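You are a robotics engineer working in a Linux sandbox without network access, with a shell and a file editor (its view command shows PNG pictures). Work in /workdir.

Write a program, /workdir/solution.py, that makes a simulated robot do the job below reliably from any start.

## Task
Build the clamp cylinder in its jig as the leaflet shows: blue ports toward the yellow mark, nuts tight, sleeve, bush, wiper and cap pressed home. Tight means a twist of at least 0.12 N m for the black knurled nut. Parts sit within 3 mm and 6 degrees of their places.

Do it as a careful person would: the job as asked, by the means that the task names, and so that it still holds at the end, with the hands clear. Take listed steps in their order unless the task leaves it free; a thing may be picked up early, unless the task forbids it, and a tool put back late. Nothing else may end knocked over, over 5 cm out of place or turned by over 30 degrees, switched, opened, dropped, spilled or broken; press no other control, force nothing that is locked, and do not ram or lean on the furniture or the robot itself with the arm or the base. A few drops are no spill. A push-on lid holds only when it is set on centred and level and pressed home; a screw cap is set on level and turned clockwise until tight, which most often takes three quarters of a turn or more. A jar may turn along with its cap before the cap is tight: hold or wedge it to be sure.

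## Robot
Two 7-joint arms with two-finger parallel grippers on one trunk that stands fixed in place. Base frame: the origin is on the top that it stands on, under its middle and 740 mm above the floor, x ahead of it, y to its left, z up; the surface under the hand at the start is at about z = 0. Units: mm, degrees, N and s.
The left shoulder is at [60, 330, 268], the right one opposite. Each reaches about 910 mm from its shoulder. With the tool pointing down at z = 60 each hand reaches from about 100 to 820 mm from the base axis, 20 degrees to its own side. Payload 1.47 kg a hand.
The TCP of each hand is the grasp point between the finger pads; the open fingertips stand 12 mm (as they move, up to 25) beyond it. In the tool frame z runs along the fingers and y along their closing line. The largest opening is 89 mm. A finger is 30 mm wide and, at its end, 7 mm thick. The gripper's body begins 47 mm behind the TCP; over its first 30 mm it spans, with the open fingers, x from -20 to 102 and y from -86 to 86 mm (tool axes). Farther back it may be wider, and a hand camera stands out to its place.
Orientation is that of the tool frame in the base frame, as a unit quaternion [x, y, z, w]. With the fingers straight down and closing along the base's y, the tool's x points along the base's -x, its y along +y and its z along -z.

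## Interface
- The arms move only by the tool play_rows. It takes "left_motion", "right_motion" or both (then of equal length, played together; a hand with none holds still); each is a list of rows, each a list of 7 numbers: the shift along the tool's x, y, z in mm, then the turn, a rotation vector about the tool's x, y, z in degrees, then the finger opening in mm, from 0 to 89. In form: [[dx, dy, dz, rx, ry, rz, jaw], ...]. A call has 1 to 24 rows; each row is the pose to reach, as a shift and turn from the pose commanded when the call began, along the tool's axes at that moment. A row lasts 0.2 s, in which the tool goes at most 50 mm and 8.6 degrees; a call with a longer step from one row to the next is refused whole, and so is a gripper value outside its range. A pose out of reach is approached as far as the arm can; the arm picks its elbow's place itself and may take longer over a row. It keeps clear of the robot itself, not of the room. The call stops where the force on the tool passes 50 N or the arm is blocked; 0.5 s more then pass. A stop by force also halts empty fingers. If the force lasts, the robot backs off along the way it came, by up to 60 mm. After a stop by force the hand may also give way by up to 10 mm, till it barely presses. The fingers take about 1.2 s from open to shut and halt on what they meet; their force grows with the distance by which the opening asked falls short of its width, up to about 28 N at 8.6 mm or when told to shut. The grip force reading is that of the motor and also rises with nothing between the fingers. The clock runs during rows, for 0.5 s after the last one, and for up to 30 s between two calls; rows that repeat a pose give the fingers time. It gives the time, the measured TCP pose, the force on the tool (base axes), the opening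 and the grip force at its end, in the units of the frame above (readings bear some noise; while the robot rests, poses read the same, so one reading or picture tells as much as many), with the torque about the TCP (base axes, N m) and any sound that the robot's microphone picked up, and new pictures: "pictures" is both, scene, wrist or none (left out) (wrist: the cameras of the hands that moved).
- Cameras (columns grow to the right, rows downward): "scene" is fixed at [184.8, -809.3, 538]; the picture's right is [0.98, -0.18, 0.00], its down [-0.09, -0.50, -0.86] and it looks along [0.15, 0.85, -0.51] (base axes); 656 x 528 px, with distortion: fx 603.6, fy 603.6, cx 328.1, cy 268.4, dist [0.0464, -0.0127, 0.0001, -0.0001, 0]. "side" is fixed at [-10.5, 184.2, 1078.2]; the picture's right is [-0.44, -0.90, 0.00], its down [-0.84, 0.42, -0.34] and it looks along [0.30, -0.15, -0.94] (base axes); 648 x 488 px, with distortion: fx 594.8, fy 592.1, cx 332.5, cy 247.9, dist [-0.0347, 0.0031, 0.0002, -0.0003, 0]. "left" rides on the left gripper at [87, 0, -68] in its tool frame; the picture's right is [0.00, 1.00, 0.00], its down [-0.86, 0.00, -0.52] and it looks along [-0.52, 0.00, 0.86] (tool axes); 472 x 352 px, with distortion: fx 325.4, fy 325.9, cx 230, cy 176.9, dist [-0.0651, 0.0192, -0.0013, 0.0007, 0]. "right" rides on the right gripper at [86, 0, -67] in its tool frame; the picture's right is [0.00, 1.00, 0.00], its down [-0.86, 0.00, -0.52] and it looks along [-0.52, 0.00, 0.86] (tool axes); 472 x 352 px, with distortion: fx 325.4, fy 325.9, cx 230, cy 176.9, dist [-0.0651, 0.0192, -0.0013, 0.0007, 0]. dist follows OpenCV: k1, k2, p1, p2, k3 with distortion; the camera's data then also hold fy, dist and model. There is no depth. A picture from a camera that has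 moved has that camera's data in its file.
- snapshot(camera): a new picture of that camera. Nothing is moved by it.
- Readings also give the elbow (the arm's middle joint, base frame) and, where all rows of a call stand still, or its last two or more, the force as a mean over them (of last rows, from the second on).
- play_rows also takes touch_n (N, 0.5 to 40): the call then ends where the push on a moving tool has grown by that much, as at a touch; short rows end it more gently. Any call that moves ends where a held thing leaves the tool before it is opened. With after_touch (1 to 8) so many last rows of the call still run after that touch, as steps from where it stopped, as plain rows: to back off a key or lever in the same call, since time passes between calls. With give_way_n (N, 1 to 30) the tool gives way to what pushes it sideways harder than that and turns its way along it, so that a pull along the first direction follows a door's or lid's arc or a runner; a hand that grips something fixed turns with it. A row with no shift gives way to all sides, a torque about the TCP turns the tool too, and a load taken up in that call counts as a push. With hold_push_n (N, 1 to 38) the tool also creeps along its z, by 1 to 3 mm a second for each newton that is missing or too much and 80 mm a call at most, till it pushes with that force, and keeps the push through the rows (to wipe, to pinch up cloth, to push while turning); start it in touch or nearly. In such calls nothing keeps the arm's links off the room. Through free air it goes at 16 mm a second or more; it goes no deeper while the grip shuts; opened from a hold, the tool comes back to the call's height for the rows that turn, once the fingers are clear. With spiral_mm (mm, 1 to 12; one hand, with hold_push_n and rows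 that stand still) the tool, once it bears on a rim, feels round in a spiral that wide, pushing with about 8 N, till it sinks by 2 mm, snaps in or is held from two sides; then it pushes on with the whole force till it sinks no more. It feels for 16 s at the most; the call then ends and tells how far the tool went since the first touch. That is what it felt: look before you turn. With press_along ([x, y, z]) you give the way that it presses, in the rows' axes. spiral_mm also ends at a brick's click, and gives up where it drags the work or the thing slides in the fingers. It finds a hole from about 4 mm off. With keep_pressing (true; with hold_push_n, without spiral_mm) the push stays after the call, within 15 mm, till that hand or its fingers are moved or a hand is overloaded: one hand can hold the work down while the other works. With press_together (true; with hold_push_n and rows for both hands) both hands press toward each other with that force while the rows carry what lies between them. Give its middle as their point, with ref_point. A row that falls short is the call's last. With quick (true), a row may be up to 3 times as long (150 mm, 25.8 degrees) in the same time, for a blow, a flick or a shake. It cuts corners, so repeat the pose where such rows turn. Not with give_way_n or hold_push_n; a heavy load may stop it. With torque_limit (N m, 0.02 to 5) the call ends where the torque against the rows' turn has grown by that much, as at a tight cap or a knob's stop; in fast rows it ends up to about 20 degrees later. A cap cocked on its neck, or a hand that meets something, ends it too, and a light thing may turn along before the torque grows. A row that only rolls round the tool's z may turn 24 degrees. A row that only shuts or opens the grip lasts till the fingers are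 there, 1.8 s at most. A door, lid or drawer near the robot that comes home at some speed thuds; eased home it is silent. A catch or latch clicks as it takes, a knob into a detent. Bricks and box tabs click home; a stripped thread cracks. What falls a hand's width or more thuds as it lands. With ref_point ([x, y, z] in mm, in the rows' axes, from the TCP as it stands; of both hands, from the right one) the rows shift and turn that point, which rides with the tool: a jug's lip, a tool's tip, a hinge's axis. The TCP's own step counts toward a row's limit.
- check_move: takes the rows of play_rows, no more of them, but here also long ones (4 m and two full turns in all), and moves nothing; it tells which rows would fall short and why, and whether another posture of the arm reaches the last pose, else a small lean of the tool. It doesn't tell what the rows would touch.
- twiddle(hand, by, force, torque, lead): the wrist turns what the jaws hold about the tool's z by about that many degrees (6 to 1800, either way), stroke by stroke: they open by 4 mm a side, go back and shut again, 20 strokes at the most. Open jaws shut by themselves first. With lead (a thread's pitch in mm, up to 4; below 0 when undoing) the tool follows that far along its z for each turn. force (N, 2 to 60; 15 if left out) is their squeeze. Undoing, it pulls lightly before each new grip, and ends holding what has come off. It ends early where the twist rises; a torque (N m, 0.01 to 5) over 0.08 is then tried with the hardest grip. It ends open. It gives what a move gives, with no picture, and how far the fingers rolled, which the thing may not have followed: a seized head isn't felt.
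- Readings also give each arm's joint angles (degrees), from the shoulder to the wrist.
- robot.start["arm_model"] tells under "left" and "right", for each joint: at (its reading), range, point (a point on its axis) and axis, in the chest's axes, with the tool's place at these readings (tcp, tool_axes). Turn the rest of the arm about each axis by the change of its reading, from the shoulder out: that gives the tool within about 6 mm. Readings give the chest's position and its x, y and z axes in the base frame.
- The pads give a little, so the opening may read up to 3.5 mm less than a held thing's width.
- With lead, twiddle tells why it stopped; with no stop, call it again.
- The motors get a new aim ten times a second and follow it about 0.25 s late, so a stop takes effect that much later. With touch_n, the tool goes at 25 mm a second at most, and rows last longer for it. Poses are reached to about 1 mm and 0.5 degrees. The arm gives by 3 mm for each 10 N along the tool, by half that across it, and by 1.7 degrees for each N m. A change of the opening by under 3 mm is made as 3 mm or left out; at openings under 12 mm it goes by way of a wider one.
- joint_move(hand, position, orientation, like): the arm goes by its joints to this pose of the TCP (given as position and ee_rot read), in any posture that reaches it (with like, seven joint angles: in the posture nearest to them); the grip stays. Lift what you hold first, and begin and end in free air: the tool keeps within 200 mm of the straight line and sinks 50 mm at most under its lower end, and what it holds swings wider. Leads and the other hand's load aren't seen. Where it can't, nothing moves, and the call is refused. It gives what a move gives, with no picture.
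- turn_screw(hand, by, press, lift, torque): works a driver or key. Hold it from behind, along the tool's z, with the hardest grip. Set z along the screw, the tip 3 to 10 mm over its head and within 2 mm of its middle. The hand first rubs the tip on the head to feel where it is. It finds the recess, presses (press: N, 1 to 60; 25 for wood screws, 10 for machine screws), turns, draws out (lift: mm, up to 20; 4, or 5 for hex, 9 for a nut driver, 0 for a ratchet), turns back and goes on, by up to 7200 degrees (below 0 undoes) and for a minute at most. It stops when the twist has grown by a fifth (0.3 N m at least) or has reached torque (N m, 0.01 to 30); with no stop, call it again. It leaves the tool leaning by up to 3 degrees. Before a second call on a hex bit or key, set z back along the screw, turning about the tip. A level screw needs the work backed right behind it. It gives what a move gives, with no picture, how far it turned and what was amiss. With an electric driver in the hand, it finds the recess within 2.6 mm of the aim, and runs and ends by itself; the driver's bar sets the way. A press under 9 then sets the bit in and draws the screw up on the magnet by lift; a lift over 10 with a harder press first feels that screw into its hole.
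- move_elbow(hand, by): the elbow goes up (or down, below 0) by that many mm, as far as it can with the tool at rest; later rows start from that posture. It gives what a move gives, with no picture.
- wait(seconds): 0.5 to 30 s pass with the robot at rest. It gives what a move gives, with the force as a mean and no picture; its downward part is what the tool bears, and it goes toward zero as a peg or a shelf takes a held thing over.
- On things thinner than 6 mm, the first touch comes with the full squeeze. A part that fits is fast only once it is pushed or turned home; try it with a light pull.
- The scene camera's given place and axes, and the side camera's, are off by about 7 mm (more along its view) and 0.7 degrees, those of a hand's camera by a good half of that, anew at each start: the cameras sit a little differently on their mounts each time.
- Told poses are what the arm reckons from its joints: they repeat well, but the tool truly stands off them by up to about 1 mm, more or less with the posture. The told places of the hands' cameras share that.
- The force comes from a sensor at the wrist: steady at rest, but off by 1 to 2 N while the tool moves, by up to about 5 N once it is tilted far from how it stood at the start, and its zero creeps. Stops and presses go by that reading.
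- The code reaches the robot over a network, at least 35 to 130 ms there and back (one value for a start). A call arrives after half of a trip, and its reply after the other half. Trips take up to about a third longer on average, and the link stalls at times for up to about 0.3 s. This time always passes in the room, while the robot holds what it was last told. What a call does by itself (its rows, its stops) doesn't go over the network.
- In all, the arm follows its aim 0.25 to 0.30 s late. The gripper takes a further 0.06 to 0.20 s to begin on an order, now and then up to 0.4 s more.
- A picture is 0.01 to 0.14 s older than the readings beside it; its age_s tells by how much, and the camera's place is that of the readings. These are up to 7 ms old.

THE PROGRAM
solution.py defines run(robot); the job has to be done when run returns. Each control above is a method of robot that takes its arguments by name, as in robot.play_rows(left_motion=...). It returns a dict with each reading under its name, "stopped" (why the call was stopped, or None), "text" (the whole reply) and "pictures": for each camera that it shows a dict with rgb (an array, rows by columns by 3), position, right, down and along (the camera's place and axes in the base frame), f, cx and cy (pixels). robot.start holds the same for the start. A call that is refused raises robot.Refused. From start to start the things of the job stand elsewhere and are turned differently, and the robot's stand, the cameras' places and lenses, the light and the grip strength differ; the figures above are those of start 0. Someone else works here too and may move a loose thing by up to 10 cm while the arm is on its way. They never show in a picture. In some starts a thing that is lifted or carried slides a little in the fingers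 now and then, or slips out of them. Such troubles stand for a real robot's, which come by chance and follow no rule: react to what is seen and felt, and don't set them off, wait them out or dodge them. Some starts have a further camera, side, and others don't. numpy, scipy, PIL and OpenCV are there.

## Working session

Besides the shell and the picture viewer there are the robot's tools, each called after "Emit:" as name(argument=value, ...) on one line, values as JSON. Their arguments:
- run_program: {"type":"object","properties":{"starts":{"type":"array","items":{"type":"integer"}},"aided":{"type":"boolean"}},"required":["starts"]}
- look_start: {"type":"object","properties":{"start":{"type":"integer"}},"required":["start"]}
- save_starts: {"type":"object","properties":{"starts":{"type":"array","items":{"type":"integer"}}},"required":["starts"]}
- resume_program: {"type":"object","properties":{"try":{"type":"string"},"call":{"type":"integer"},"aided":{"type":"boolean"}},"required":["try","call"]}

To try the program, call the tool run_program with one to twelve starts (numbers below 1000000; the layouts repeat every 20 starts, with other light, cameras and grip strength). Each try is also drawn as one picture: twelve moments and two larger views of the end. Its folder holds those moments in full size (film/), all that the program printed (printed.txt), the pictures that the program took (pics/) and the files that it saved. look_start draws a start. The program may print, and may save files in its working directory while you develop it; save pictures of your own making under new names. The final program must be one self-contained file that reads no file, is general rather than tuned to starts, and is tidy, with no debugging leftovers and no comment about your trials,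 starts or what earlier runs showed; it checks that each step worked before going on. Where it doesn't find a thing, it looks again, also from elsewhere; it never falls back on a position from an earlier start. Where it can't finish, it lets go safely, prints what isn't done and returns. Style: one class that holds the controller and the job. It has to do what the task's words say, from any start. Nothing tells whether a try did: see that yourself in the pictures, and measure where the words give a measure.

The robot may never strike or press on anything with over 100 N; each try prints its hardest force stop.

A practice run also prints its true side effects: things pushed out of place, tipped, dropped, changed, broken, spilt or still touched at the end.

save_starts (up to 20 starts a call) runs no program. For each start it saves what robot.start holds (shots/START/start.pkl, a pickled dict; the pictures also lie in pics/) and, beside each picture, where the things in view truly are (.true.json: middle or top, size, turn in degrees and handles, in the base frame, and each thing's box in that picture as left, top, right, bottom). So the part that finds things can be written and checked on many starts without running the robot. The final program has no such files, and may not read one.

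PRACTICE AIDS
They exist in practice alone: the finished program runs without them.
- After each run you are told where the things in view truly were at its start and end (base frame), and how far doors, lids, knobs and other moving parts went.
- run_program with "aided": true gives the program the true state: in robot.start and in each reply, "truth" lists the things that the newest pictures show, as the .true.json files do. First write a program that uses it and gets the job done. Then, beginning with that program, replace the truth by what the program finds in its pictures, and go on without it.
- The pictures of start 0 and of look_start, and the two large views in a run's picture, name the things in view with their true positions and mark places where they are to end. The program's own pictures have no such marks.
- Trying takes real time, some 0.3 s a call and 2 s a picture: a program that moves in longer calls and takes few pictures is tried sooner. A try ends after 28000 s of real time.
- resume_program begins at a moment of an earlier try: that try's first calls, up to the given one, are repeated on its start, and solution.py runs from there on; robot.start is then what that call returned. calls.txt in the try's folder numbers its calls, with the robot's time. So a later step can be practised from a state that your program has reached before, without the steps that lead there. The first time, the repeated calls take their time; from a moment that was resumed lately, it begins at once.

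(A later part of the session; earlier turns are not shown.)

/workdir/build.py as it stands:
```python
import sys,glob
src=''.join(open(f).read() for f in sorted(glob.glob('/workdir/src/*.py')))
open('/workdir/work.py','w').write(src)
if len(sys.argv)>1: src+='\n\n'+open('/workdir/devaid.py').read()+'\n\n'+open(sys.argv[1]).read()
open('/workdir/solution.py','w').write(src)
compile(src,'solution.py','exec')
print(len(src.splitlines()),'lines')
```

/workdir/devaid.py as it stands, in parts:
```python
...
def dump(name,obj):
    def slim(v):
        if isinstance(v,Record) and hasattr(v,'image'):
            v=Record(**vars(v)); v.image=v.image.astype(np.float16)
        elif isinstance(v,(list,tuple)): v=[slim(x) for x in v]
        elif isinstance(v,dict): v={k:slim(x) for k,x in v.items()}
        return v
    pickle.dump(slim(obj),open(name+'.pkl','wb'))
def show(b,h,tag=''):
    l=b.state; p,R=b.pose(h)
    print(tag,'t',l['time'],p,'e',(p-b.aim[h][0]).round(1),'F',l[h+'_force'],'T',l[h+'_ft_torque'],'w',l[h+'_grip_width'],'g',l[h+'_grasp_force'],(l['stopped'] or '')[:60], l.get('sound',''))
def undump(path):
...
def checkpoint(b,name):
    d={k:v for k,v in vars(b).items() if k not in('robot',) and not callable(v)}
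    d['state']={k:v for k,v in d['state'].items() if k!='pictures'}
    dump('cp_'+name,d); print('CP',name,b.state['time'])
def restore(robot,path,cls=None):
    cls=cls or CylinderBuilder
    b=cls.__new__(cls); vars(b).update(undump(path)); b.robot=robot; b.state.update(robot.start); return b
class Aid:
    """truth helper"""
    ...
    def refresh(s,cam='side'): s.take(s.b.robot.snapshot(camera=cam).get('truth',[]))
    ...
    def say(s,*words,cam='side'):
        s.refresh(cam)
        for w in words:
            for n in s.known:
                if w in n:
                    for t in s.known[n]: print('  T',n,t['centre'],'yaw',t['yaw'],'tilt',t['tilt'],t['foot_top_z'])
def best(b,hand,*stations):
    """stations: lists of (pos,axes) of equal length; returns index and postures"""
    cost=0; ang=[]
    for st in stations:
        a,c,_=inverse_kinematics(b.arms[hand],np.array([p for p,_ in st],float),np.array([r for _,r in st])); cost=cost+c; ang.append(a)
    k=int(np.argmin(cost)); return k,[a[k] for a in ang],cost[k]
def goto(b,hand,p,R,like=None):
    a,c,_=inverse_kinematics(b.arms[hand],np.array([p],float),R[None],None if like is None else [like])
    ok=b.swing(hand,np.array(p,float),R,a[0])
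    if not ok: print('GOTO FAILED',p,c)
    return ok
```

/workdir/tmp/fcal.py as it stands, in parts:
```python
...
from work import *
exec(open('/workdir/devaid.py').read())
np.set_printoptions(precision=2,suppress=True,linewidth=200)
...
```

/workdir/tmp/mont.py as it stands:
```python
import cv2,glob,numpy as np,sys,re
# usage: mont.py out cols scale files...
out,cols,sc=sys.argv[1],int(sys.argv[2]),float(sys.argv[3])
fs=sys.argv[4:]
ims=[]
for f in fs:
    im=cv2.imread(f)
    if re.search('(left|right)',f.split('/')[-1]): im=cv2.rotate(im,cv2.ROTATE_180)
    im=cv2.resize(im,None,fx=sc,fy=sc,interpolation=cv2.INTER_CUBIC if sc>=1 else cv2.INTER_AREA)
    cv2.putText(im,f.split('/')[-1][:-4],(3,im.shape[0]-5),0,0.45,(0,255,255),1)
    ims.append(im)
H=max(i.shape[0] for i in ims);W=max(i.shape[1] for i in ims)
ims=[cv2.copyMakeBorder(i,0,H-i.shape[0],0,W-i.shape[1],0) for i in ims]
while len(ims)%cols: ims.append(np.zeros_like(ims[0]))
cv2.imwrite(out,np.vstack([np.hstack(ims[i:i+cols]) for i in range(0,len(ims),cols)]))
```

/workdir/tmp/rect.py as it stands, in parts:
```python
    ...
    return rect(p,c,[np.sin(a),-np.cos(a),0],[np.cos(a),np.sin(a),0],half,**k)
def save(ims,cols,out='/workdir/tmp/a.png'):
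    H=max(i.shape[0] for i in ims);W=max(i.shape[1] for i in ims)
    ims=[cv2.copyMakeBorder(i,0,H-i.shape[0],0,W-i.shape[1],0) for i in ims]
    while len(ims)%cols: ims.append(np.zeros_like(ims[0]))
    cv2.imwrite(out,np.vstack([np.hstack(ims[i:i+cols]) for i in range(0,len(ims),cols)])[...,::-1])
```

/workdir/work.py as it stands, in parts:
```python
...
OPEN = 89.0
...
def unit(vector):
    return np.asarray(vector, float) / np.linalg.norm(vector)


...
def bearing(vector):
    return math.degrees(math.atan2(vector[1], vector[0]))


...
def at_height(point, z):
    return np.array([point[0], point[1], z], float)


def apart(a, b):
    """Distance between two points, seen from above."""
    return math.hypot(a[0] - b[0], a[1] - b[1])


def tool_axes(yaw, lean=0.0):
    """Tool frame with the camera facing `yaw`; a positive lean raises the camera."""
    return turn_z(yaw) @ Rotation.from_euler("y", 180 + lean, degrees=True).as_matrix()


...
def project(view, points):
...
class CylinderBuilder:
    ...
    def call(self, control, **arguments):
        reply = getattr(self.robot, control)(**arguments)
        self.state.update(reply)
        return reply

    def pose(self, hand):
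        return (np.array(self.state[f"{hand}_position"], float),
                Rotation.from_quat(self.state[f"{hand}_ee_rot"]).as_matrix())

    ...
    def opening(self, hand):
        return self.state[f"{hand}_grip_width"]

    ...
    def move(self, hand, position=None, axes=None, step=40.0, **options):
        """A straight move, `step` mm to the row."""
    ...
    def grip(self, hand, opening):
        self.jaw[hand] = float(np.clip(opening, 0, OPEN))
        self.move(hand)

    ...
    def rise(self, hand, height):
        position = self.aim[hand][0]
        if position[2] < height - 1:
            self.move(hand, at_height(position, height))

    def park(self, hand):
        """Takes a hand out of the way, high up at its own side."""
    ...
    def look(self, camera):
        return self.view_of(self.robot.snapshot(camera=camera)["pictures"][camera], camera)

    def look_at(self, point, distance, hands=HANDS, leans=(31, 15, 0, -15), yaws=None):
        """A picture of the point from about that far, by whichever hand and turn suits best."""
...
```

View /workdir/tmp/m0.png

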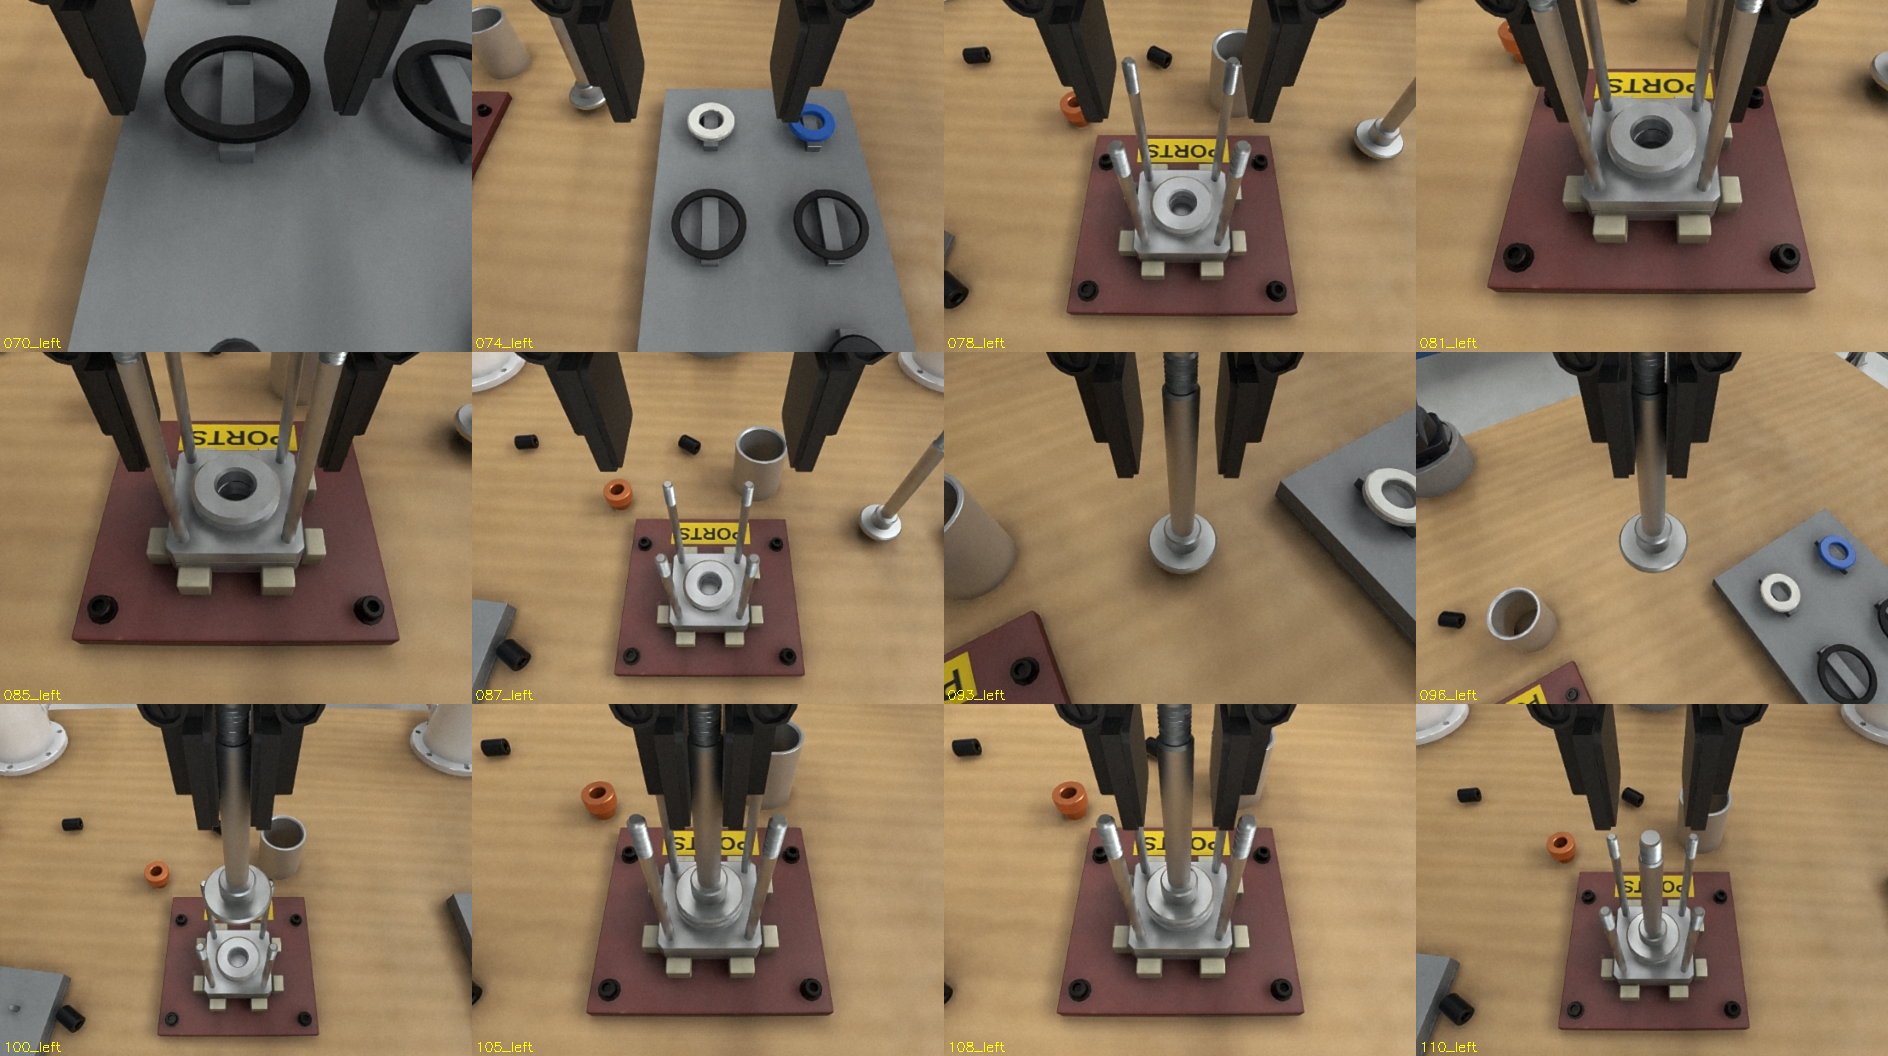

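```bash
cd /workdir && cat > tmp/e2.py <<'E'
def run(robot):
    b=restore(robot,'/workdir/runs/009_start10/cp_cover.pkl'); A=Aid(b); A.refresh(); A.refresh('scene')
    g=int(np.argmin([t['centre'][1] for t in A.known['black gasket']])); h='left'
    t=A('gasket',g); c=np.array(t['centre']); ys=[t['yaw']+90,t['yaw']-90]
    k0,(a0,),_=best(b,h,[(at_height(c,60),tool_axes(y)) for y in ys]); R=tool_axes(ys[k0])
    b.jaw[h]=62
    goto(b,h,at_height(c,150),R,a0); b.move(h,at_height(c,60)); b.move(h,at_height(c,44),step=5,touch_n=6); show(b,h,'down')
    for w in (52,49,46,43,39):
        b.grip(h,w); b.call('wait',seconds=0.5); show(b,h,str(w)); b.look(h)
    b.rise(h,70); show(b,h,'up'); b.look(h); A.say('gasket')
    b.move(h,at_height(c,44),step=5,touch_n=6); b.grip(h,62); b.look(h); A.say('gasket')
E
python3 build.py tmp/e2.py
```

```text
666 lines
```

Emit:
resume_program(try="009_start10", call=54, aided=true)

```text
start 10: the program ran to its end; ended at 76 s after 27 calls; force stops 0; side effects: none; picture: runs/011_start10/film.png
truly, at the start (base frame, mm): end cover middle [452.0, 128.0, 59.0], turned 139.0 degrees; piston rod middle [331.0, 156.0, 64.0], turned -71.0 degrees; black gasket middle [462.0, 361.0, 28.0], turned -88.0 degrees; black gasket middle [465.0, 277.0, 28.0], turned -88.0 degrees; blue piston seal middle [372.0, 358.0, 29.0], turned -88.0 degrees; white guide ring middle [375.0, 274.0, 29.0], turned -88.0 degrees; dark piston plate middle [552.0, 364.0, 29.0], turned -88.0 degrees; cylinder barrel middle [275.0, 46.0, 28.0], turned -5.0 degrees; rod cover middle [542.0, -100.0, 14.0], turned 158.0 degrees; brass cushion sleeve middle [536.0, 8.0, 7.0], turned -136.0 degrees; bronze rod bush middle [301.0, -88.0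, 12.0], turned -131.0 degrees; green wiper ring middle [491.0, -300.0, 30.0], turned -96.0 degrees; red thread cap middle [227.0, -317.0, 9.0], turned -56.0 degrees; black knurled nut middle [228.0, -24.0, 8.0], turned -36.0 degrees; black knurled nut middle [447.0, -150.0, 8.0], turned 141.0 degrees; black knurled nut middle [405.0, -247.0, 26.0], turned 114.0 degrees
truly, at the end (base frame, mm): end cover middle [400.0, 0.0, 69.0], turned -90.0 degrees; piston rod middle [331.0, 156.0, 64.0], turned -71.0 degrees; black gasket middle [462.0, 361.0, 28.0], turned -88.0 degrees; black gasket middle [464.0, 277.0, 28.0], turned -88.0 degrees; blue piston seal middle [372.0, 358.0, 29.0], turned -88.0 degrees; white guide ring middle [375.0, 274.0, 29.0], turned -88.0 degrees; dark piston plate middle [552.0, 364.0, 29.0], turned -88.0 degrees; cylinder barrel middle [275.0, 46.0, 28.0], turned -5.0 degrees; rod cover middle [542.0, -100.0, 14.0], turned 158.0 degrees; brass cushion sleeve middle [536.0, 8.0, 7.0], turned -136.0 degrees; bronze rod bush middle [301.0, -88.0, 12.0], turned -131.0 degrees; green wiper ring middle [491.0, -300.0, 30.0], turned -96.0 degrees; red thread cap middle [227.0, -317.0, 9.0], turned -56.0 degrees; black knurled nut middle [228.0, -24.0, 8.0], turned -36.0 degrees; black knurled nut middle [447.0, -150.0, 8.0], turned 141.0 degrees; black knurled nut middle [405.0, -247.0, 26.0], turned 114.0 degrees
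down t 61.9 [464.5 276.8  43.9] e [-0.5 -0.2 -0.1] F [0.3, -0.2, -0.2] T [0.02, 0.03, 0.0] w 61.9 g 0.0  
52 t 63.9 [465.  276.9  44. ] e [ 0.  -0.1  0. ] F [0.1, -0.4, 0.0] T [0.06, 0.02, 0.0] w 52.1 g 0.1  
49 t 66.3 [464.9 276.9  44. ] e [-0.1 -0.1  0. ] F [0.1, -0.4, -0.1] T [0.06, 0.01, 0.0] w 49.2 g 0.3  
46 t 68.3 [464.9 276.9  44. ] e [-0.1 -0.1  0. ] F [0.2, -0.4, -0.1] T [0.06, 0.03, 0.0] w 46.8 g 1.2  
43 t 70.4 [464.9 276.9  44. ] e [-0.1 -0.1  0. ] F [0.3, -0.3, 0.3] T [0.05, 0.03, -0.01] w 43.2 g 0.8  
39 t 72.4 [464.9 276.9  44. ] e [-0.1 -0.1  0. ] F [0.1, -0.3, 0.1] T [0.06, 0.01, -0.01] w 39.1 g 0.6  
up t 73.3 [464.6 277.3  70. ] e [-0.4  0.3  0. ] F [0.2, 0.3, -0.5] T [-0.05, 0.02, 0.0] w 39.6 g 1.5  
  T black gasket [462.0, 361.0, 28.0] yaw -88.0 tilt 0 [26.0, 30.0]
  T black gasket [465.0, 277.0, 51.0] yaw -88.0 tilt 0 [49.0, 53.0]
  T black gasket [462.0, 361.0, 28.0] yaw -88.0 tilt 0 [26.0, 30.0]
  T black gasket [464.0, 277.0, 28.0] yaw -88.0 tilt 0 [26.0, 30.0]
```

```bash
cd /workdir && cat > tmp/last.sh <<'E'
#!/bin/bash
# last.sh N [cols] [scale] : montage of the last N hand pictures of the newest run
d=$(ls -d /workdir/runs/* | tail -1); python3 /workdir/tmp/mont.py /workdir/tmp/m0.png ${2:-4} ${3:-1.0} $(ls $d/pics/*_{left,right}.png 2>/dev/null| sort -t/ -k6 -n | tail -$1); tail -1 $d/calls.txt
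E
chmod +x tmp/last.sh; tmp/last.sh 7
```

```text
81 76.4 s snapshot
```

View /workdir/tmp/m0.png

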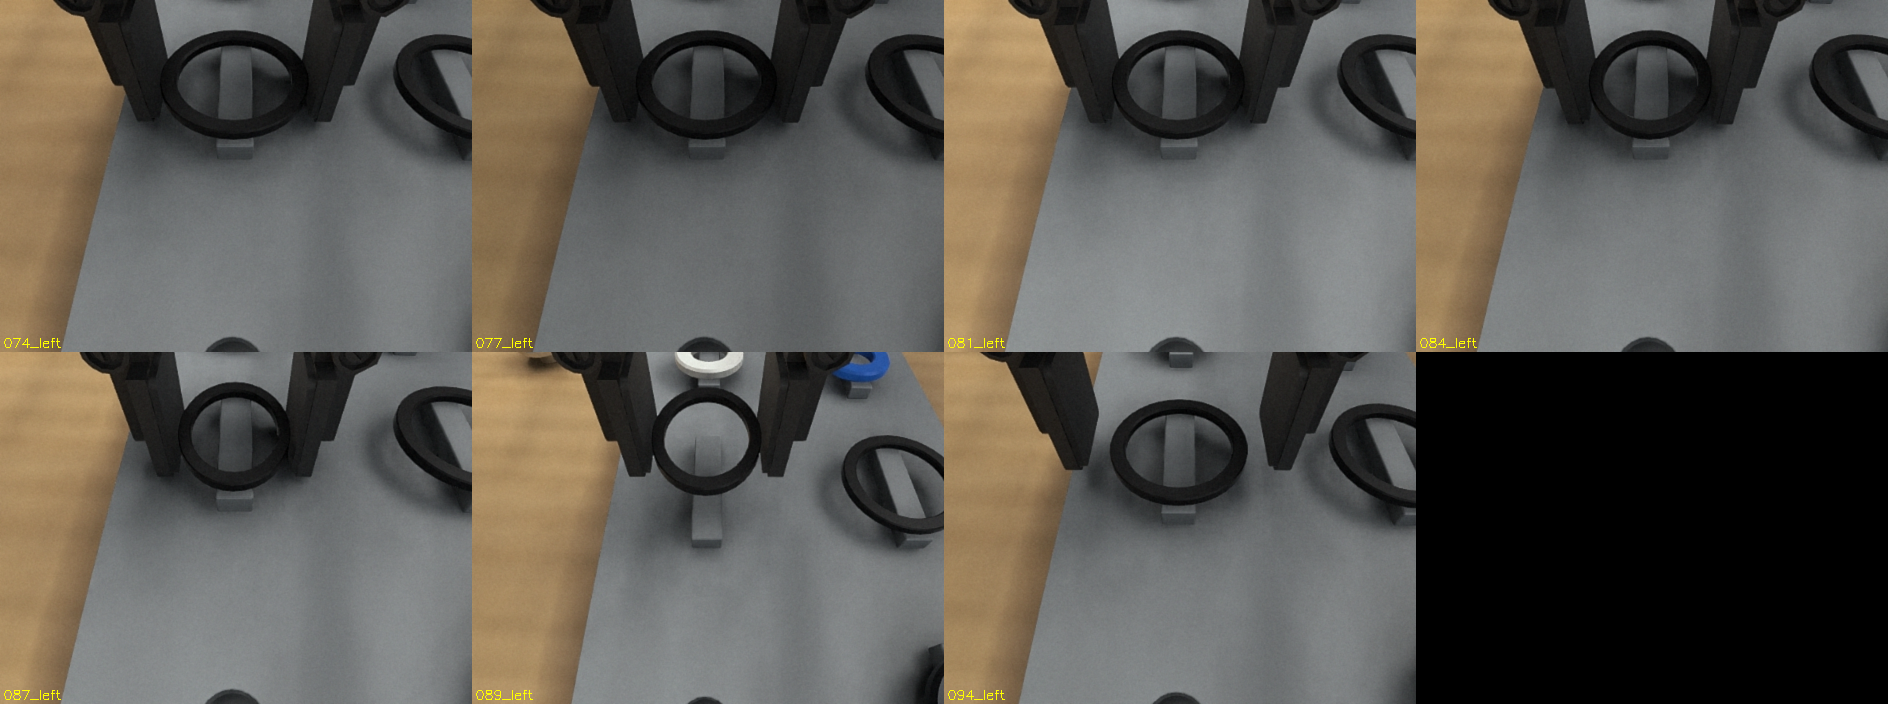

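```bash
cd /workdir && cat > tmp/carry.py <<'E'
def carry(b,A,h,word,k,zgrip,width,shut,pick_yaws,place_yaws,zhigh,zlow,opening=None,touch=5,release=True):
    t=A(word,k); c=np.array(t['centre']); J=b.jig_by[h]
    def tr():
        A.refresh(); l=[x for n in A.known if word in n for x in A.known[n]]
        x=min(l,key=lambda x:apart(x['centre'],b.pose(h)[0])); print('   T',x['centre'],x['tilt'],x['foot_top_z'])
    k0,(a0,),_=best(b,h,[(at_height(c,60),tool_axes(y)) for y in pick_yaws(t)])
    k1,(a1,),_=best(b,h,[(at_height(J,150),tool_axes(y)) for y in place_yaws])
    R0,R1=tool_axes(pick_yaws(t)[k0]),tool_axes(place_yaws[k1])
    b.jaw[h]=min(OPEN,width+16)
    goto(b,h,at_height(c,190),R0,a0)
    b.move(h,at_height(c,zgrip+15)); b.move(h,at_height(c,zgrip),step=5,touch_n=6)
    b.grip(h,shut); show(b,h,word+' shut'); b.rise(h,zhigh+20); b.look(h); tr()
    goto(b,h,at_height(J,zhigh+20),R1,a1); b.move(h,at_height(J,zhigh)); b.look(h); tr()
    b.move(h,at_height(J,zlow),step=4,touch_n=touch); show(b,h,'low'); b.look(h); tr()
    if release:
        b.grip(h,opening or width+6); print(b.state.get('sound')); b.rise(h,200); b.look(h); tr()
    return tr
sq=[0,90,180,270]; across=lambda t:[t['yaw']+90,t['yaw']-90]; anyway=lambda t:list(range(0,360,30))
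E
cat tmp/carry.py - > tmp/e2.py <<'E'
def run(robot):
    b=restore(robot,'/workdir/runs/009_start10/cp_cover.pkl'); A=Aid(b); A.refresh(); A.refresh('scene')
    g=int(np.argmin([t['centre'][1] for t in A.known['black gasket']]))
    carry(b,A,'left','gasket',g,44,52,36,across,sq,152,85)
    checkpoint(b,'gasket')
    carry(b,A,'left','piston rod',0,110,12,0,anyway,sq,250,125,opening=24)
    checkpoint(b,'rod')
    carry(b,A,'left','blue',0,48,39,30,across,sq,185,112)
    checkpoint(b,'blue')
    carry(b,A,'left','white',0,48,39,30,across,sq,185,112)
    checkpoint(b,'white')
    carry(b,A,'left','dark',0,48,38,30,across,sq,185,112)
    checkpoint(b,'plate')
E
python3 build.py tmp/e2.py
```

```text
686 lines
```

Emit:
resume_program(try="009_start10", call=54, aided=true)

```text
start 10: the program ran to its end; ended at 148 s after 93 calls; force stops 0; side effects: none; picture: runs/012_start10/film.png
truly, at the start (base frame, mm): end cover middle [452.0, 128.0, 59.0], turned 139.0 degrees; piston rod middle [331.0, 156.0, 64.0], turned -71.0 degrees; black gasket middle [462.0, 361.0, 28.0], turned -88.0 degrees; black gasket middle [465.0, 277.0, 28.0], turned -88.0 degrees; blue piston seal middle [372.0, 358.0, 29.0], turned -88.0 degrees; white guide ring middle [375.0, 274.0, 29.0], turned -88.0 degrees; dark piston plate middle [552.0, 364.0, 29.0], turned -88.0 degrees; cylinder barrel middle [275.0, 46.0, 28.0], turned -5.0 degrees; rod cover middle [542.0, -100.0, 14.0], turned 158.0 degrees; brass cushion sleeve middle [536.0, 8.0, 7.0], turned -136.0 degrees; bronze rod bush middle [301.0, -88.0, 12.0], turned -131.0 degrees; green wiper ring middle [491.0, -300.0, 30.0], turned -96.0 degrees; red thread cap middle [227.0, -317.0,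 9.0], turned -56.0 degrees; black knurled nut middle [228.0, -24.0, 8.0], turned -36.0 degrees; black knurled nut middle [447.0, -150.0, 8.0], turned 141.0 degrees; black knurled nut middle [405.0, -247.0, 26.0], turned 114.0 degrees
truly, at the end (base frame, mm): end cover middle [400.0, 0.0, 69.0], turned -90.0 degrees; piston rod middle [400.0, 0.0, 91.0], turned -41.0 degrees; black gasket middle [462.0, 361.0, 28.0], turned -88.0 degrees; black gasket middle [400.0, -1.0, 32.0], turned -89.0 degrees; blue piston seal middle [400.0, -1.0, 47.0], turned -90.0 degrees; white guide ring middle [400.0, -1.0, 53.0], turned -85.0 degrees; dark piston plate middle [400.0, -1.0, 59.0], turned -86.0 degrees; cylinder barrel middle [275.0, 46.0, 28.0], turned -5.0 degrees; rod cover middle [542.0, -100.0, 14.0], turned 158.0 degrees; brass cushion sleeve middle [536.0, 8.0, 7.0], turned -136.0 degrees; bronze rod bush middle [301.0, -88.0, 12.0], turned -131.0 degrees; green wiper ring middle [491.0, -300.0, 30.0], turned -96.0 degrees; red thread cap middle [227.0, -317.0, 9.0], turned -56.0 degrees; black knurled nut middle [228.0, -24.0, 8.0], turned -36.0 degrees; black knurled nut middle [447.0, -150.0, 8.0], turned 141.0 degrees; black knurled nut middle [405.0, -247.0, 26.0], turned 114.0 degrees
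gasket shut t 63.3 [465.  276.8  44.4] e [ 0.  -0.2  0.4] F [0.2, -0.1, 1.0] T [0.01, 0.04, -0.01] w 36.5 g 1.0  
   T [465.0, 277.0, 156.0] 0 [154.0, 158.0]
   T [400.0, 0.0, 136.0] 0 [134.0, 138.0]
low t 71.2 [400.9  -0.1  85. ] e [ 0.5 -0.1  0. ] F [0.0, 0.2, 0.0] T [-0.03, -0.01, 0.01] w 36.5 g 0.5  
   T [400.0, 0.0, 69.0] 0 [66.0, 71.0]
None
   T [400.0, -1.0, 32.0] 0 [30.0, 34.0]
CP gasket 73.8
piston rod shut t 79.0 [331.1 155.8 110.1] e [ 0.1 -0.2  0.1] F [0.0, 0.5, -0.2] T [0.04, -0.04, 0.0] w 12.0 g 27.8  
   T [331.0, 156.0, 224.0] 0 [160.0, 287.0]
   T [400.0, 0.0, 203.0] 0 [139.0, 267.0]
low t 91.9 [400.3  -0.2 137.5] e [0. 0. 0.] F [-0.2, 0.4, -1.8] T [-0.05, -0.04, 0.01] w 12.0 g 28.0 stopped in row 7 (left hand): the force on the tool changed  
   T [400.0, 0.0, 91.0] 0 [27.0, 154.0]
None
   T [400.0, 0.0, 91.0] 0 [27.0, 154.0]
CP rod 94.1
blue shut t 99.8 [372.1 357.9  48.5] e [ 0.1 -0.1  0.5] F [-0.1, 0.6, 0.6] T [-0.04, 0.0, -0.01] w 34.1 g 8.6  
   T [371.0, 358.0, 186.0] 2 [183.0, 190.0]
   T [400.0, 0.0, 165.0] 1 [162.0, 169.0]
low t 109.7 [400.5  -0.4 112.6] e [ 0.1 -0.4  0.6] F [0.0, 0.0, 0.2] T [0.0, -0.01, 0.01] w 39.1 g 21.9  
   T [400.0, 0.0, 93.0] 1 [90.0, 97.0]
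None
   T [400.0, 1.0, 55.0] 25 [43.0, 66.0]
CP blue 112.1
white shut t 118.2 [375.3 273.8  48.1] e [ 0.3 -0.2  0.1] F [0.0, -0.1, 0.0] T [0.01, 0.0, 0.01] w 38.9 g 21.7  
   T [375.0, 274.0, 186.0] 0 [183.0, 189.0]
   T [400.0, 0.0, 166.0] 0 [163.0, 169.0]
low t 127.8 [400.9  -0.2 111.8] e [ 0.5 -0.2 -0.2] F [-0.1, 0.1, -0.4] T [-0.02, -0.03, 0.0] w 38.9 g 21.8  
   T [400.0, 0.0, 93.0] 0 [90.0, 96.0]
None
   T [400.0, 3.0, 60.0] 21 [49.0, 70.0]
CP white 130.1
dark shut t 137.2 [552.  364.1  48.5] e [0.  0.1 0.5] F [-0.1, -0.2, 0.2] T [0.03, 0.0, 0.01] w 37.9 g 20.1  
   T [552.0, 364.0, 186.0] 0 [183.0, 189.0]
   T [400.0, 0.0, 166.0] 0 [163.0, 169.0]
low t 145.5 [400.4   0.3 112.4] e [0.  0.3 0.4] F [0.0, 0.2, -0.6] T [-0.03, -0.01, 0.0] w 37.9 g 20.3  
   T [400.0, 0.0, 93.0] 0 [90.0, 96.0]
None
   T [400.0, -1.0, 59.0] 0 [56.0, 62.0]
CP plate 147.9
```

```bash
cd /workdir && tmp/last.sh 20 4 0.9; cat runs/012*/printed.txt | head -20
```

```text
147 148.1 s snapshot
gasket shut t 63.3 [465.  276.8  44.4] e [ 0.  -0.2  0.4] F [0.2, -0.1, 1.0] T [0.01, 0.04, -0.01] w 36.5 g 1.0  
   T [465.0, 277.0, 156.0] 0 [154.0, 158.0]
   T [400.0, 0.0, 136.0] 0 [134.0, 138.0]
low t 71.2 [400.9  -0.1  85. ] e [ 0.5 -0.1  0. ] F [0.0, 0.2, 0.0] T [-0.03, -0.01, 0.01] w 36.5 g 0.5  
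   T [400.0, 0.0, 69.0] 0 [66.0, 71.0]
None
   T [400.0, -1.0, 32.0] 0 [30.0, 34.0]
CP gasket 73.8
piston rod shut t 79.0 [331.1 155.8 110.1] e [ 0.1 -0.2  0.1] F [0.0, 0.5, -0.2] T [0.04, -0.04, 0.0] w 12.0 g 27.8  
   T [331.0, 156.0, 224.0] 0 [160.0, 287.0]
   T [400.0, 0.0, 203.0] 0 [139.0, 267.0]
low t 91.9 [400.3  -0.2 137.5] e [0. 0. 0.] F [-0.2, 0.4, -1.8] T [-0.05, -0.04, 0.01] w 12.0 g 28.0 stopped in row 7 (left hand): the force on the tool changed  
   T [400.0, 0.0, 91.0] 0 [27.0, 154.0]
None
   T [400.0, 0.0, 91.0] 0 [27.0, 154.0]
CP rod 94.1
blue shut t 99.8 [372.1 357.9  48.5] e [ 0.1 -0.1  0.5] F [-0.1, 0.6, 0.6] T [-0.04, 0.0, -0.01] w 34.1 g 8.6  
   T [371.0, 358.0, 186.0] 2 [183.0, 190.0]
   T [400.0, 0.0, 165.0] 1 [162.0, 169.0]
low t 109.7 [400.5  -0.4 112.6] e [ 0.1 -0.4  0.6] F [0.0, 0.0, 0.2] T [0.0, -0.01, 0.01] w 39.1 g 21.9  
```

View /workdir/tmp/m0.png

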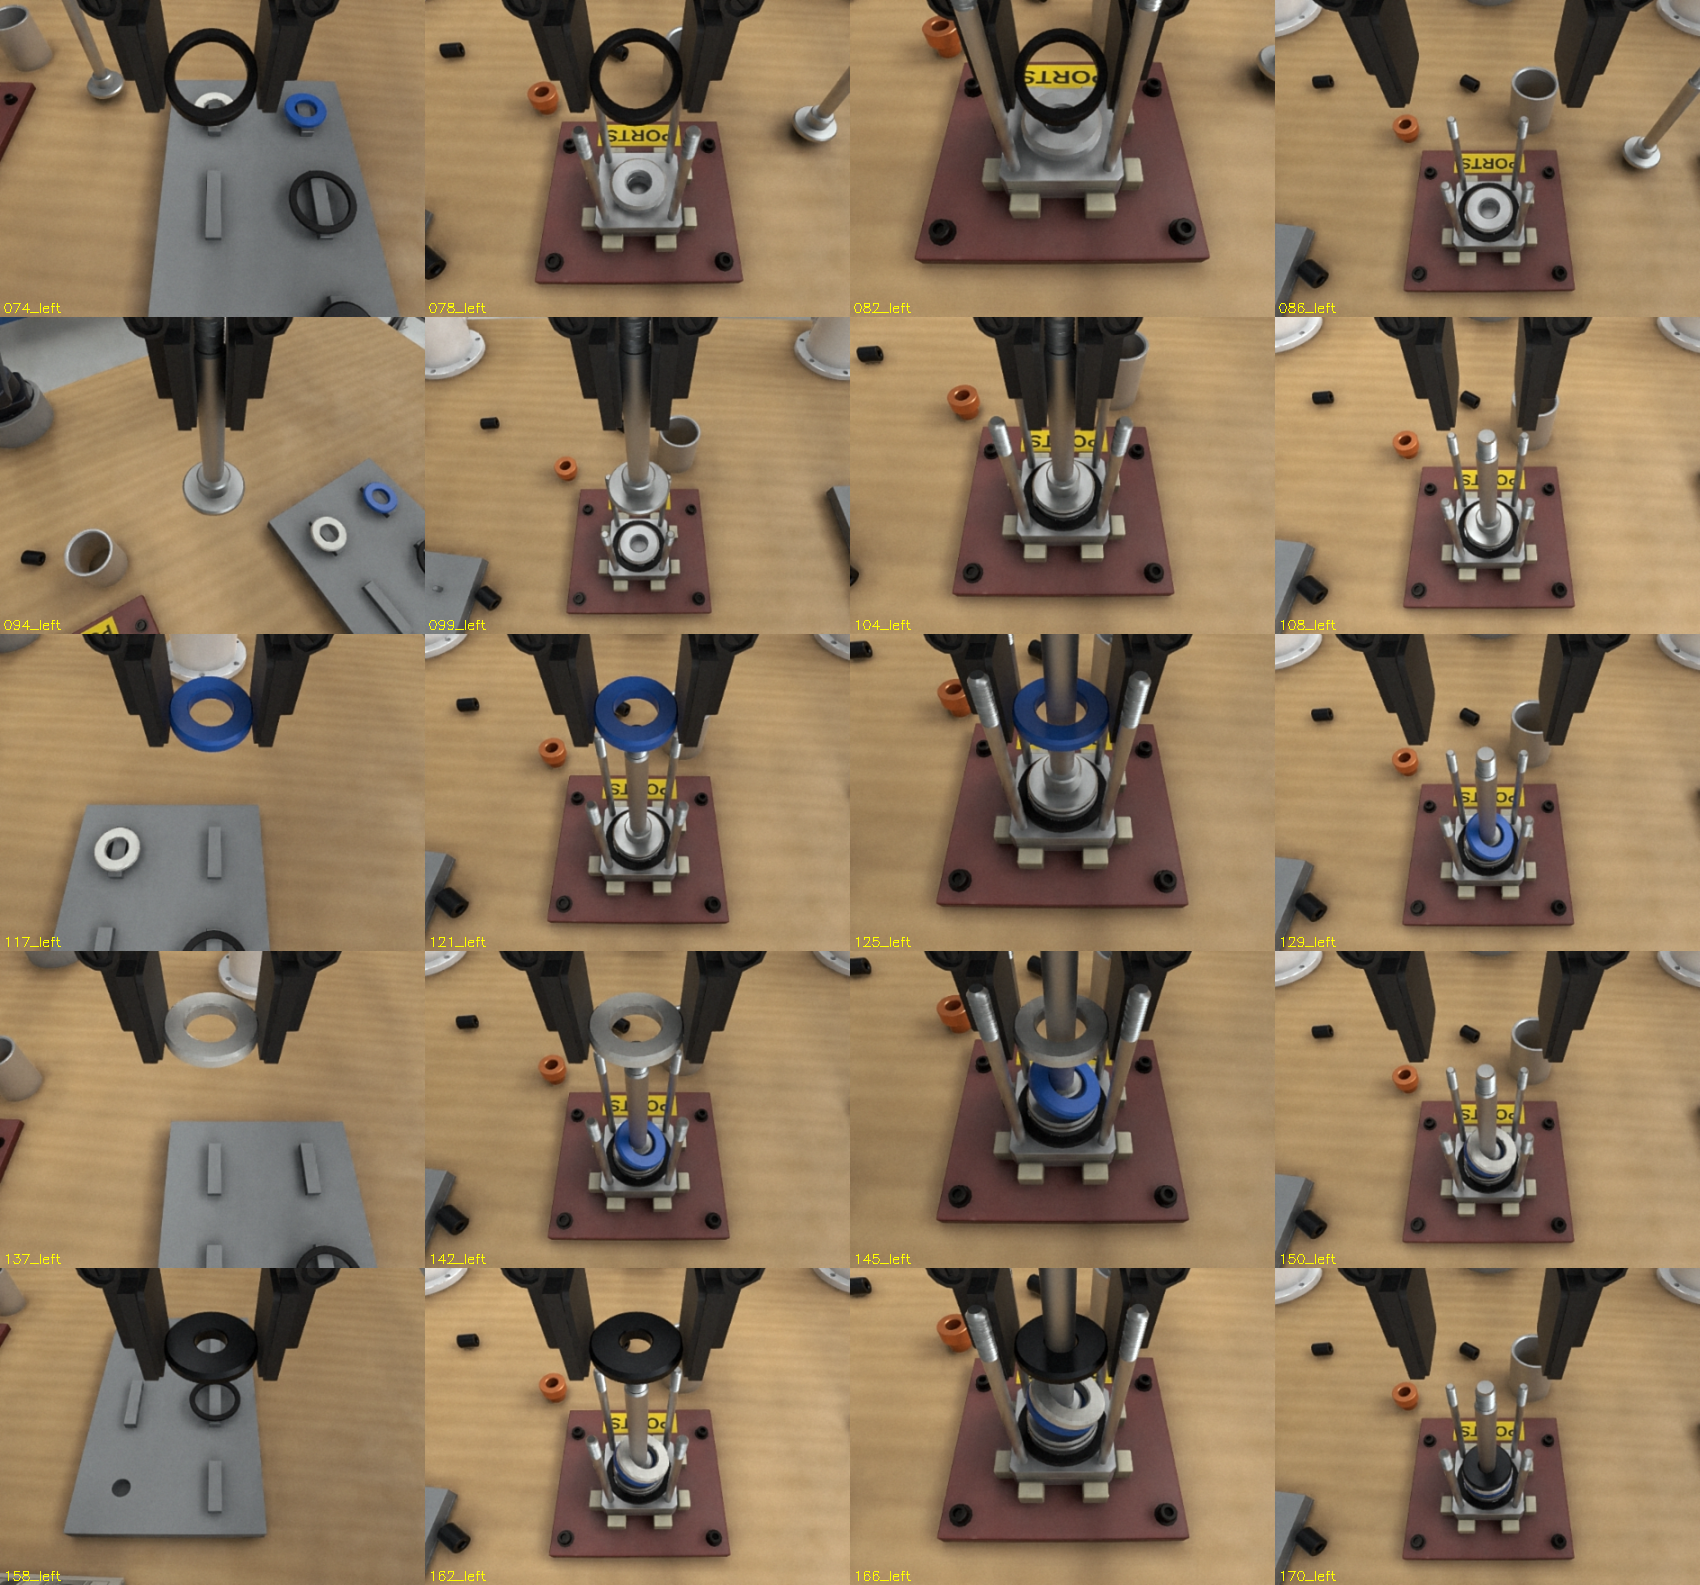

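```bash
cd /workdir && cat > tmp/e2.py <<'E'
def run(robot):
    b=restore(robot,'/workdir/runs/012_start10/cp_plate.pkl'); A=Aid(b)
    h='right'; V=[]
    b.park('left')
    s=b.look('scene'); a=s.axes[2].copy(); a[2]=0; a=unit(a)
    p=s.origin+a*330+[0,0,-230]
    yaw=bearing(a)
    for dy,w in ((90,89),(90,0),(0,0),(0,20),(0,40),(0,89)):
        b.jaw[h]=w
        ys=[yaw+dy,yaw+dy+180]
        k,(a0,),c=best(b,h,[(p,tool_axes(y,0)) for y in ys])
        goto(b,h,p,tool_axes(ys[k]),a0); b.grip(h,w); v=b.look('scene'); v.tool=b.pose(h); v.opening=b.opening(h); V.append(v)
    dump('grip',V)
E
python3 build.py tmp/e2.py
```

```text
668 lines
```

Emit:
resume_program(try="012_start10", call=147)

```text
start 10: the program ran to its end; ended at 161 s after 21 calls; force stops 0; side effects: none; picture: runs/013_start10/film.png
truly, at the start (base frame, mm): end cover middle [452.0, 128.0, 59.0], turned 139.0 degrees; piston rod middle [331.0, 156.0, 64.0], turned -71.0 degrees; black gasket middle [462.0, 361.0, 28.0], turned -88.0 degrees; black gasket middle [465.0, 277.0, 28.0], turned -88.0 degrees; blue piston seal middle [372.0, 358.0, 29.0], turned -88.0 degrees; white guide ring middle [375.0, 274.0, 29.0], turned -88.0 degrees; dark piston plate middle [552.0, 364.0, 29.0], turned -88.0 degrees; cylinder barrel middle [275.0, 46.0, 28.0], turned -5.0 degrees; rod cover middle [542.0, -100.0, 14.0], turned 158.0 degrees; brass cushion sleeve middle [536.0, 8.0, 7.0], turned -136.0 degrees; bronze rod bush middle [301.0, -88.0, 12.0], turned -131.0 degrees; green wiper ring middle [491.0, -300.0, 30.0], turned -96.0 degrees; red thread cap middle [227.0, -317.0, 9.0], turned -56.0 degrees; black knurled nut middle [228.0, -24.0, 8.0], turned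 -36.0 degrees; black knurled nut middle [447.0, -150.0, 8.0], turned 141.0 degrees; black knurled nut middle [405.0, -247.0, 26.0], turned 114.0 degrees
truly, at the end (base frame, mm): end cover middle [400.0, 0.0, 69.0], turned -90.0 degrees; piston rod middle [400.0, 0.0, 91.0], turned -41.0 degrees; black gasket middle [462.0, 361.0, 28.0], turned -88.0 degrees; black gasket middle [400.0, -1.0, 32.0], turned -89.0 degrees; blue piston seal middle [400.0, -1.0, 47.0], turned -90.0 degrees; white guide ring middle [400.0, -1.0, 53.0], turned -85.0 degrees; dark piston plate middle [400.0, -1.0, 59.0], turned -86.0 degrees; cylinder barrel middle [275.0, 46.0, 28.0], turned -5.0 degrees; rod cover middle [542.0, -100.0, 14.0], turned 158.0 degrees; brass cushion sleeve middle [536.0, 8.0, 7.0], turned -136.0 degrees; bronze rod bush middle [301.0, -88.0, 12.0], turned -131.0 degrees; green wiper ring middle [491.0, -300.0, 30.0], turned -96.0 degrees; red thread cap middle [227.0, -317.0, 9.0], turned -56.0 degrees; black knurled nut middle [228.0, -24.0, 8.0], turned -36.0 degrees; black knurled nut middle [447.0, -150.0, 8.0], turned 141.0 degrees; black knurled nut middle [405.0, -247.0, 26.0], turned 114.0 degrees
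GOTO FAILED [ 612.8 -814.1  298.8] [inf]
GOTO FAILED [ 612.8 -814.1  298.8] [inf]
GOTO FAILED [ 612.8 -814.1  298.8] [inf]
GOTO FAILED [ 612.8 -814.1  298.8] [inf]
GOTO FAILED [ 612.8 -814.1  298.8] [inf]
GOTO FAILED [ 612.8 -814.1  298.8] [inf]
```

```bash
cd /workdir && cat runs/013_start10/pics/000_scene.json | head -c 600; ls runs/013_start10/pics | head; grep -l scene runs/00[2-6]*/solution.py; cat runs/003_start0/solution.py | head -40
```

```text
173_side.json
173_side.png
176_scene.json
176_scene.png
179_scene.json
179_scene.png
182_scene.json
182_scene.png
185_scene.json
185_scene.png
import os,sys
def run(robot):
    sys.path.insert(0,'/workdir')
    import numpy as np
    from devlib import Dev,down
    d=Dev(robot)
    BL=np.array([580.,300,0]); BR=np.array([606.,-113,0]); TL=np.array([715.,310,270])
    ex=BR-BL; up=TL-BL
    d.move('right',[300,-280,330])
    for v in (0.72,0.45,0.2):
        for u in (0.17,0.5) if v!=0.45 else (0.5,0.17):
            d.look('left',BL+ex*u+up*v,150,4,25,up=12)
    d.move('left',[350,400,330],down())
    for v in (0.72,0.45,0.2):
        d.look('right',BL+ex*0.83+up*v,150,4,25,up=12)
    d.move('right',[350,-280,330],down())cat: runs/013_start10/pics/000_scene.json: No such file or directory
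```

```bash
cd /workdir && cat > tmp/e2.py <<'E'
def run(robot):
    b=restore(robot,'/workdir/runs/012_start10/cp_plate.pkl'); A=Aid(b)
    h='right'; V=[]
    b.park('left')
    p=np.array([420.,-200,300])
    goto(b,h,p,tool_axes(0)); b.parked.add(h)
    v=b.look_at(p+[0,0,60],300,['left'],(-59,),[-90]); print(v is not None, b.pose('left')[0]); b.parked.add('left')
    for yaw,w in ((0,89),(0,0),(-90,0),(-90,20),(-90,40),(-90,89)):
        b.jaw[h]=w
        b.move(h,p,tool_axes(yaw)); b.grip(h,w); v=b.look('left'); v.other=b.pose(h); v.w=b.opening(h); V.append(v)
    dump('grip',V)
E
python3 build.py tmp/e2.py
```

```text
666 lines
```

Emit:
resume_program(try="012_start10", call=147)

```text
start 10: the program ran to its end; ended at 174 s after 23 calls; force stops 0; side effects: none; picture: runs/014_start10/film.png
truly, at the start (base frame, mm): end cover middle [452.0, 128.0, 59.0], turned 139.0 degrees; piston rod middle [331.0, 156.0, 64.0], turned -71.0 degrees; black gasket middle [462.0, 361.0, 28.0], turned -88.0 degrees; black gasket middle [465.0, 277.0, 28.0], turned -88.0 degrees; blue piston seal middle [372.0, 358.0, 29.0], turned -88.0 degrees; white guide ring middle [375.0, 274.0, 29.0], turned -88.0 degrees; dark piston plate middle [552.0, 364.0, 29.0], turned -88.0 degrees; cylinder barrel middle [275.0, 46.0, 28.0], turned -5.0 degrees; rod cover middle [542.0, -100.0, 14.0], turned 158.0 degrees; brass cushion sleeve middle [536.0, 8.0, 7.0], turned -136.0 degrees; bronze rod bush middle [301.0, -88.0, 12.0], turned -131.0 degrees; green wiper ring middle [491.0, -300.0, 30.0], turned -96.0 degrees; red thread cap middle [227.0, -317.0, 9.0], turned -56.0 degrees; black knurled nut middle [228.0, -24.0, 8.0], turned -36.0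 degrees; black knurled nut middle [447.0, -150.0, 8.0], turned 141.0 degrees; black knurled nut middle [405.0, -247.0, 26.0], turned 114.0 degrees
truly, at the end (base frame, mm): end cover middle [400.0, 0.0, 69.0], turned -90.0 degrees; piston rod middle [400.0, 0.0, 91.0], turned -41.0 degrees; black gasket middle [462.0, 361.0, 28.0], turned -88.0 degrees; black gasket middle [400.0, -1.0, 32.0], turned -89.0 degrees; blue piston seal middle [400.0, -1.0, 47.0], turned -90.0 degrees; white guide ring middle [400.0, -1.0, 53.0], turned -85.0 degrees; dark piston plate middle [400.0, -1.0, 59.0], turned -86.0 degrees; cylinder barrel middle [275.0, 46.0, 28.0], turned -5.0 degrees; rod cover middle [542.0, -100.0, 14.0], turned 158.0 degrees; brass cushion sleeve middle [536.0, 8.0, 7.0], turned -136.0 degrees; bronze rod bush middle [301.0, -88.0, 12.0], turned -131.0 degrees; green wiper ring middle [491.0, -300.0, 30.0], turned -96.0 degrees; red thread cap middle [227.0, -317.0, 9.0], turned -56.0 degrees; black knurled nut middle [228.0, -24.0, 8.0], turned -36.0 degrees; black knurled nut middle [447.0, -150.0, 8.0], turned 141.0 degrees; black knurled nut middle [405.0, -247.0, 26.0], turned 114.0 degrees
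True [420.4  -3.4 419.4]
```

```bash
cd /workdir && cat > tmp/dv.py <<'E'
import sys,glob; sys.path.insert(0,'/workdir')
import work
from work import *
exec(open('/workdir/devaid.py').read())
np.set_printoptions(precision=2,suppress=True,linewidth=200)
def rect(v,o,ex,ey,half,sc=4,grid=10,gain=1.0):
    hx,hy=(half,half) if np.isscalar(half) else half
    A,B=np.meshgrid(np.arange(-hx,hx,1/sc),np.arange(hy,-hy,-1/sc))
    P=np.array(o,float)+A[...,None]*np.array(ex,float)+B[...,None]*np.array(ey,float)
    uv=project(v,P).astype(np.float32)
    im=np.clip(cv2.remap(v.image,uv[...,0],uv[...,1],cv2.INTER_CUBIC)*gain,0,255).astype(np.uint8)
    if grid:
        ov=im.copy()
        gx=range(-int(hx//grid)*grid,int(hx)+1,grid); gy=range(-int(hy//grid)*grid,int(hy)+1,grid)
        for g in gx: x=int(round((g+hx)*sc)); cv2.line(ov,(x,0),(x,im.shape[0]),(0,255,255),1)
        for g in gy: y=int(round((hy-g)*sc)); cv2.line(ov,(0,y),(im.shape[1],y),(0,255,255),1)
        im=cv2.addWeighted(im,0.75,ov,0.25,0)
        for g in gx: cv2.putText(im,str(g),(int((g+hx)*sc)-8,10),0,0.35,(255,255,0),1)
        for g in gy: cv2.putText(im,str(g),(0,int((hy-g)*sc)+4),0,0.35,(255,255,0),1)
    return im
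def save(ims,cols,out='/workdir/tmp/a.png'):
    ims=[np.clip(i,0,255).astype(np.uint8) for i in ims]
    H=max(i.shape[0] for i in ims);W=max(i.shape[1] for i in ims)
    ims=[cv2.copyMakeBorder(i,0,H-i.shape[0],0,W-i.shape[1],0) for i in ims]
    while len(ims)%cols: ims.append(np.zeros_like(ims[0]))
    cv2.imwrite(out,np.vstack([np.hstack(ims[i:i+cols]) for i in range(0,len(ims),cols)])[...,::-1])
def last(name,k=-1): return undump(sorted(glob.glob(f'/workdir/runs/*/{name}.pkl'))[k])
E
cat > tmp/a.py <<'E'
from dv import *
V=last('grip'); ims=[]
for k,v in enumerate(V):
    p,R=v.other
    ims.append(rect(v,p-R[:,2]*50,R[:,0] if k<2 else R[:,1],-R[:,2],(80,90),sc=4,gain=1.5))
save(ims,3)
E
cd tmp && python3 a.py
```

```text
(no output)
```

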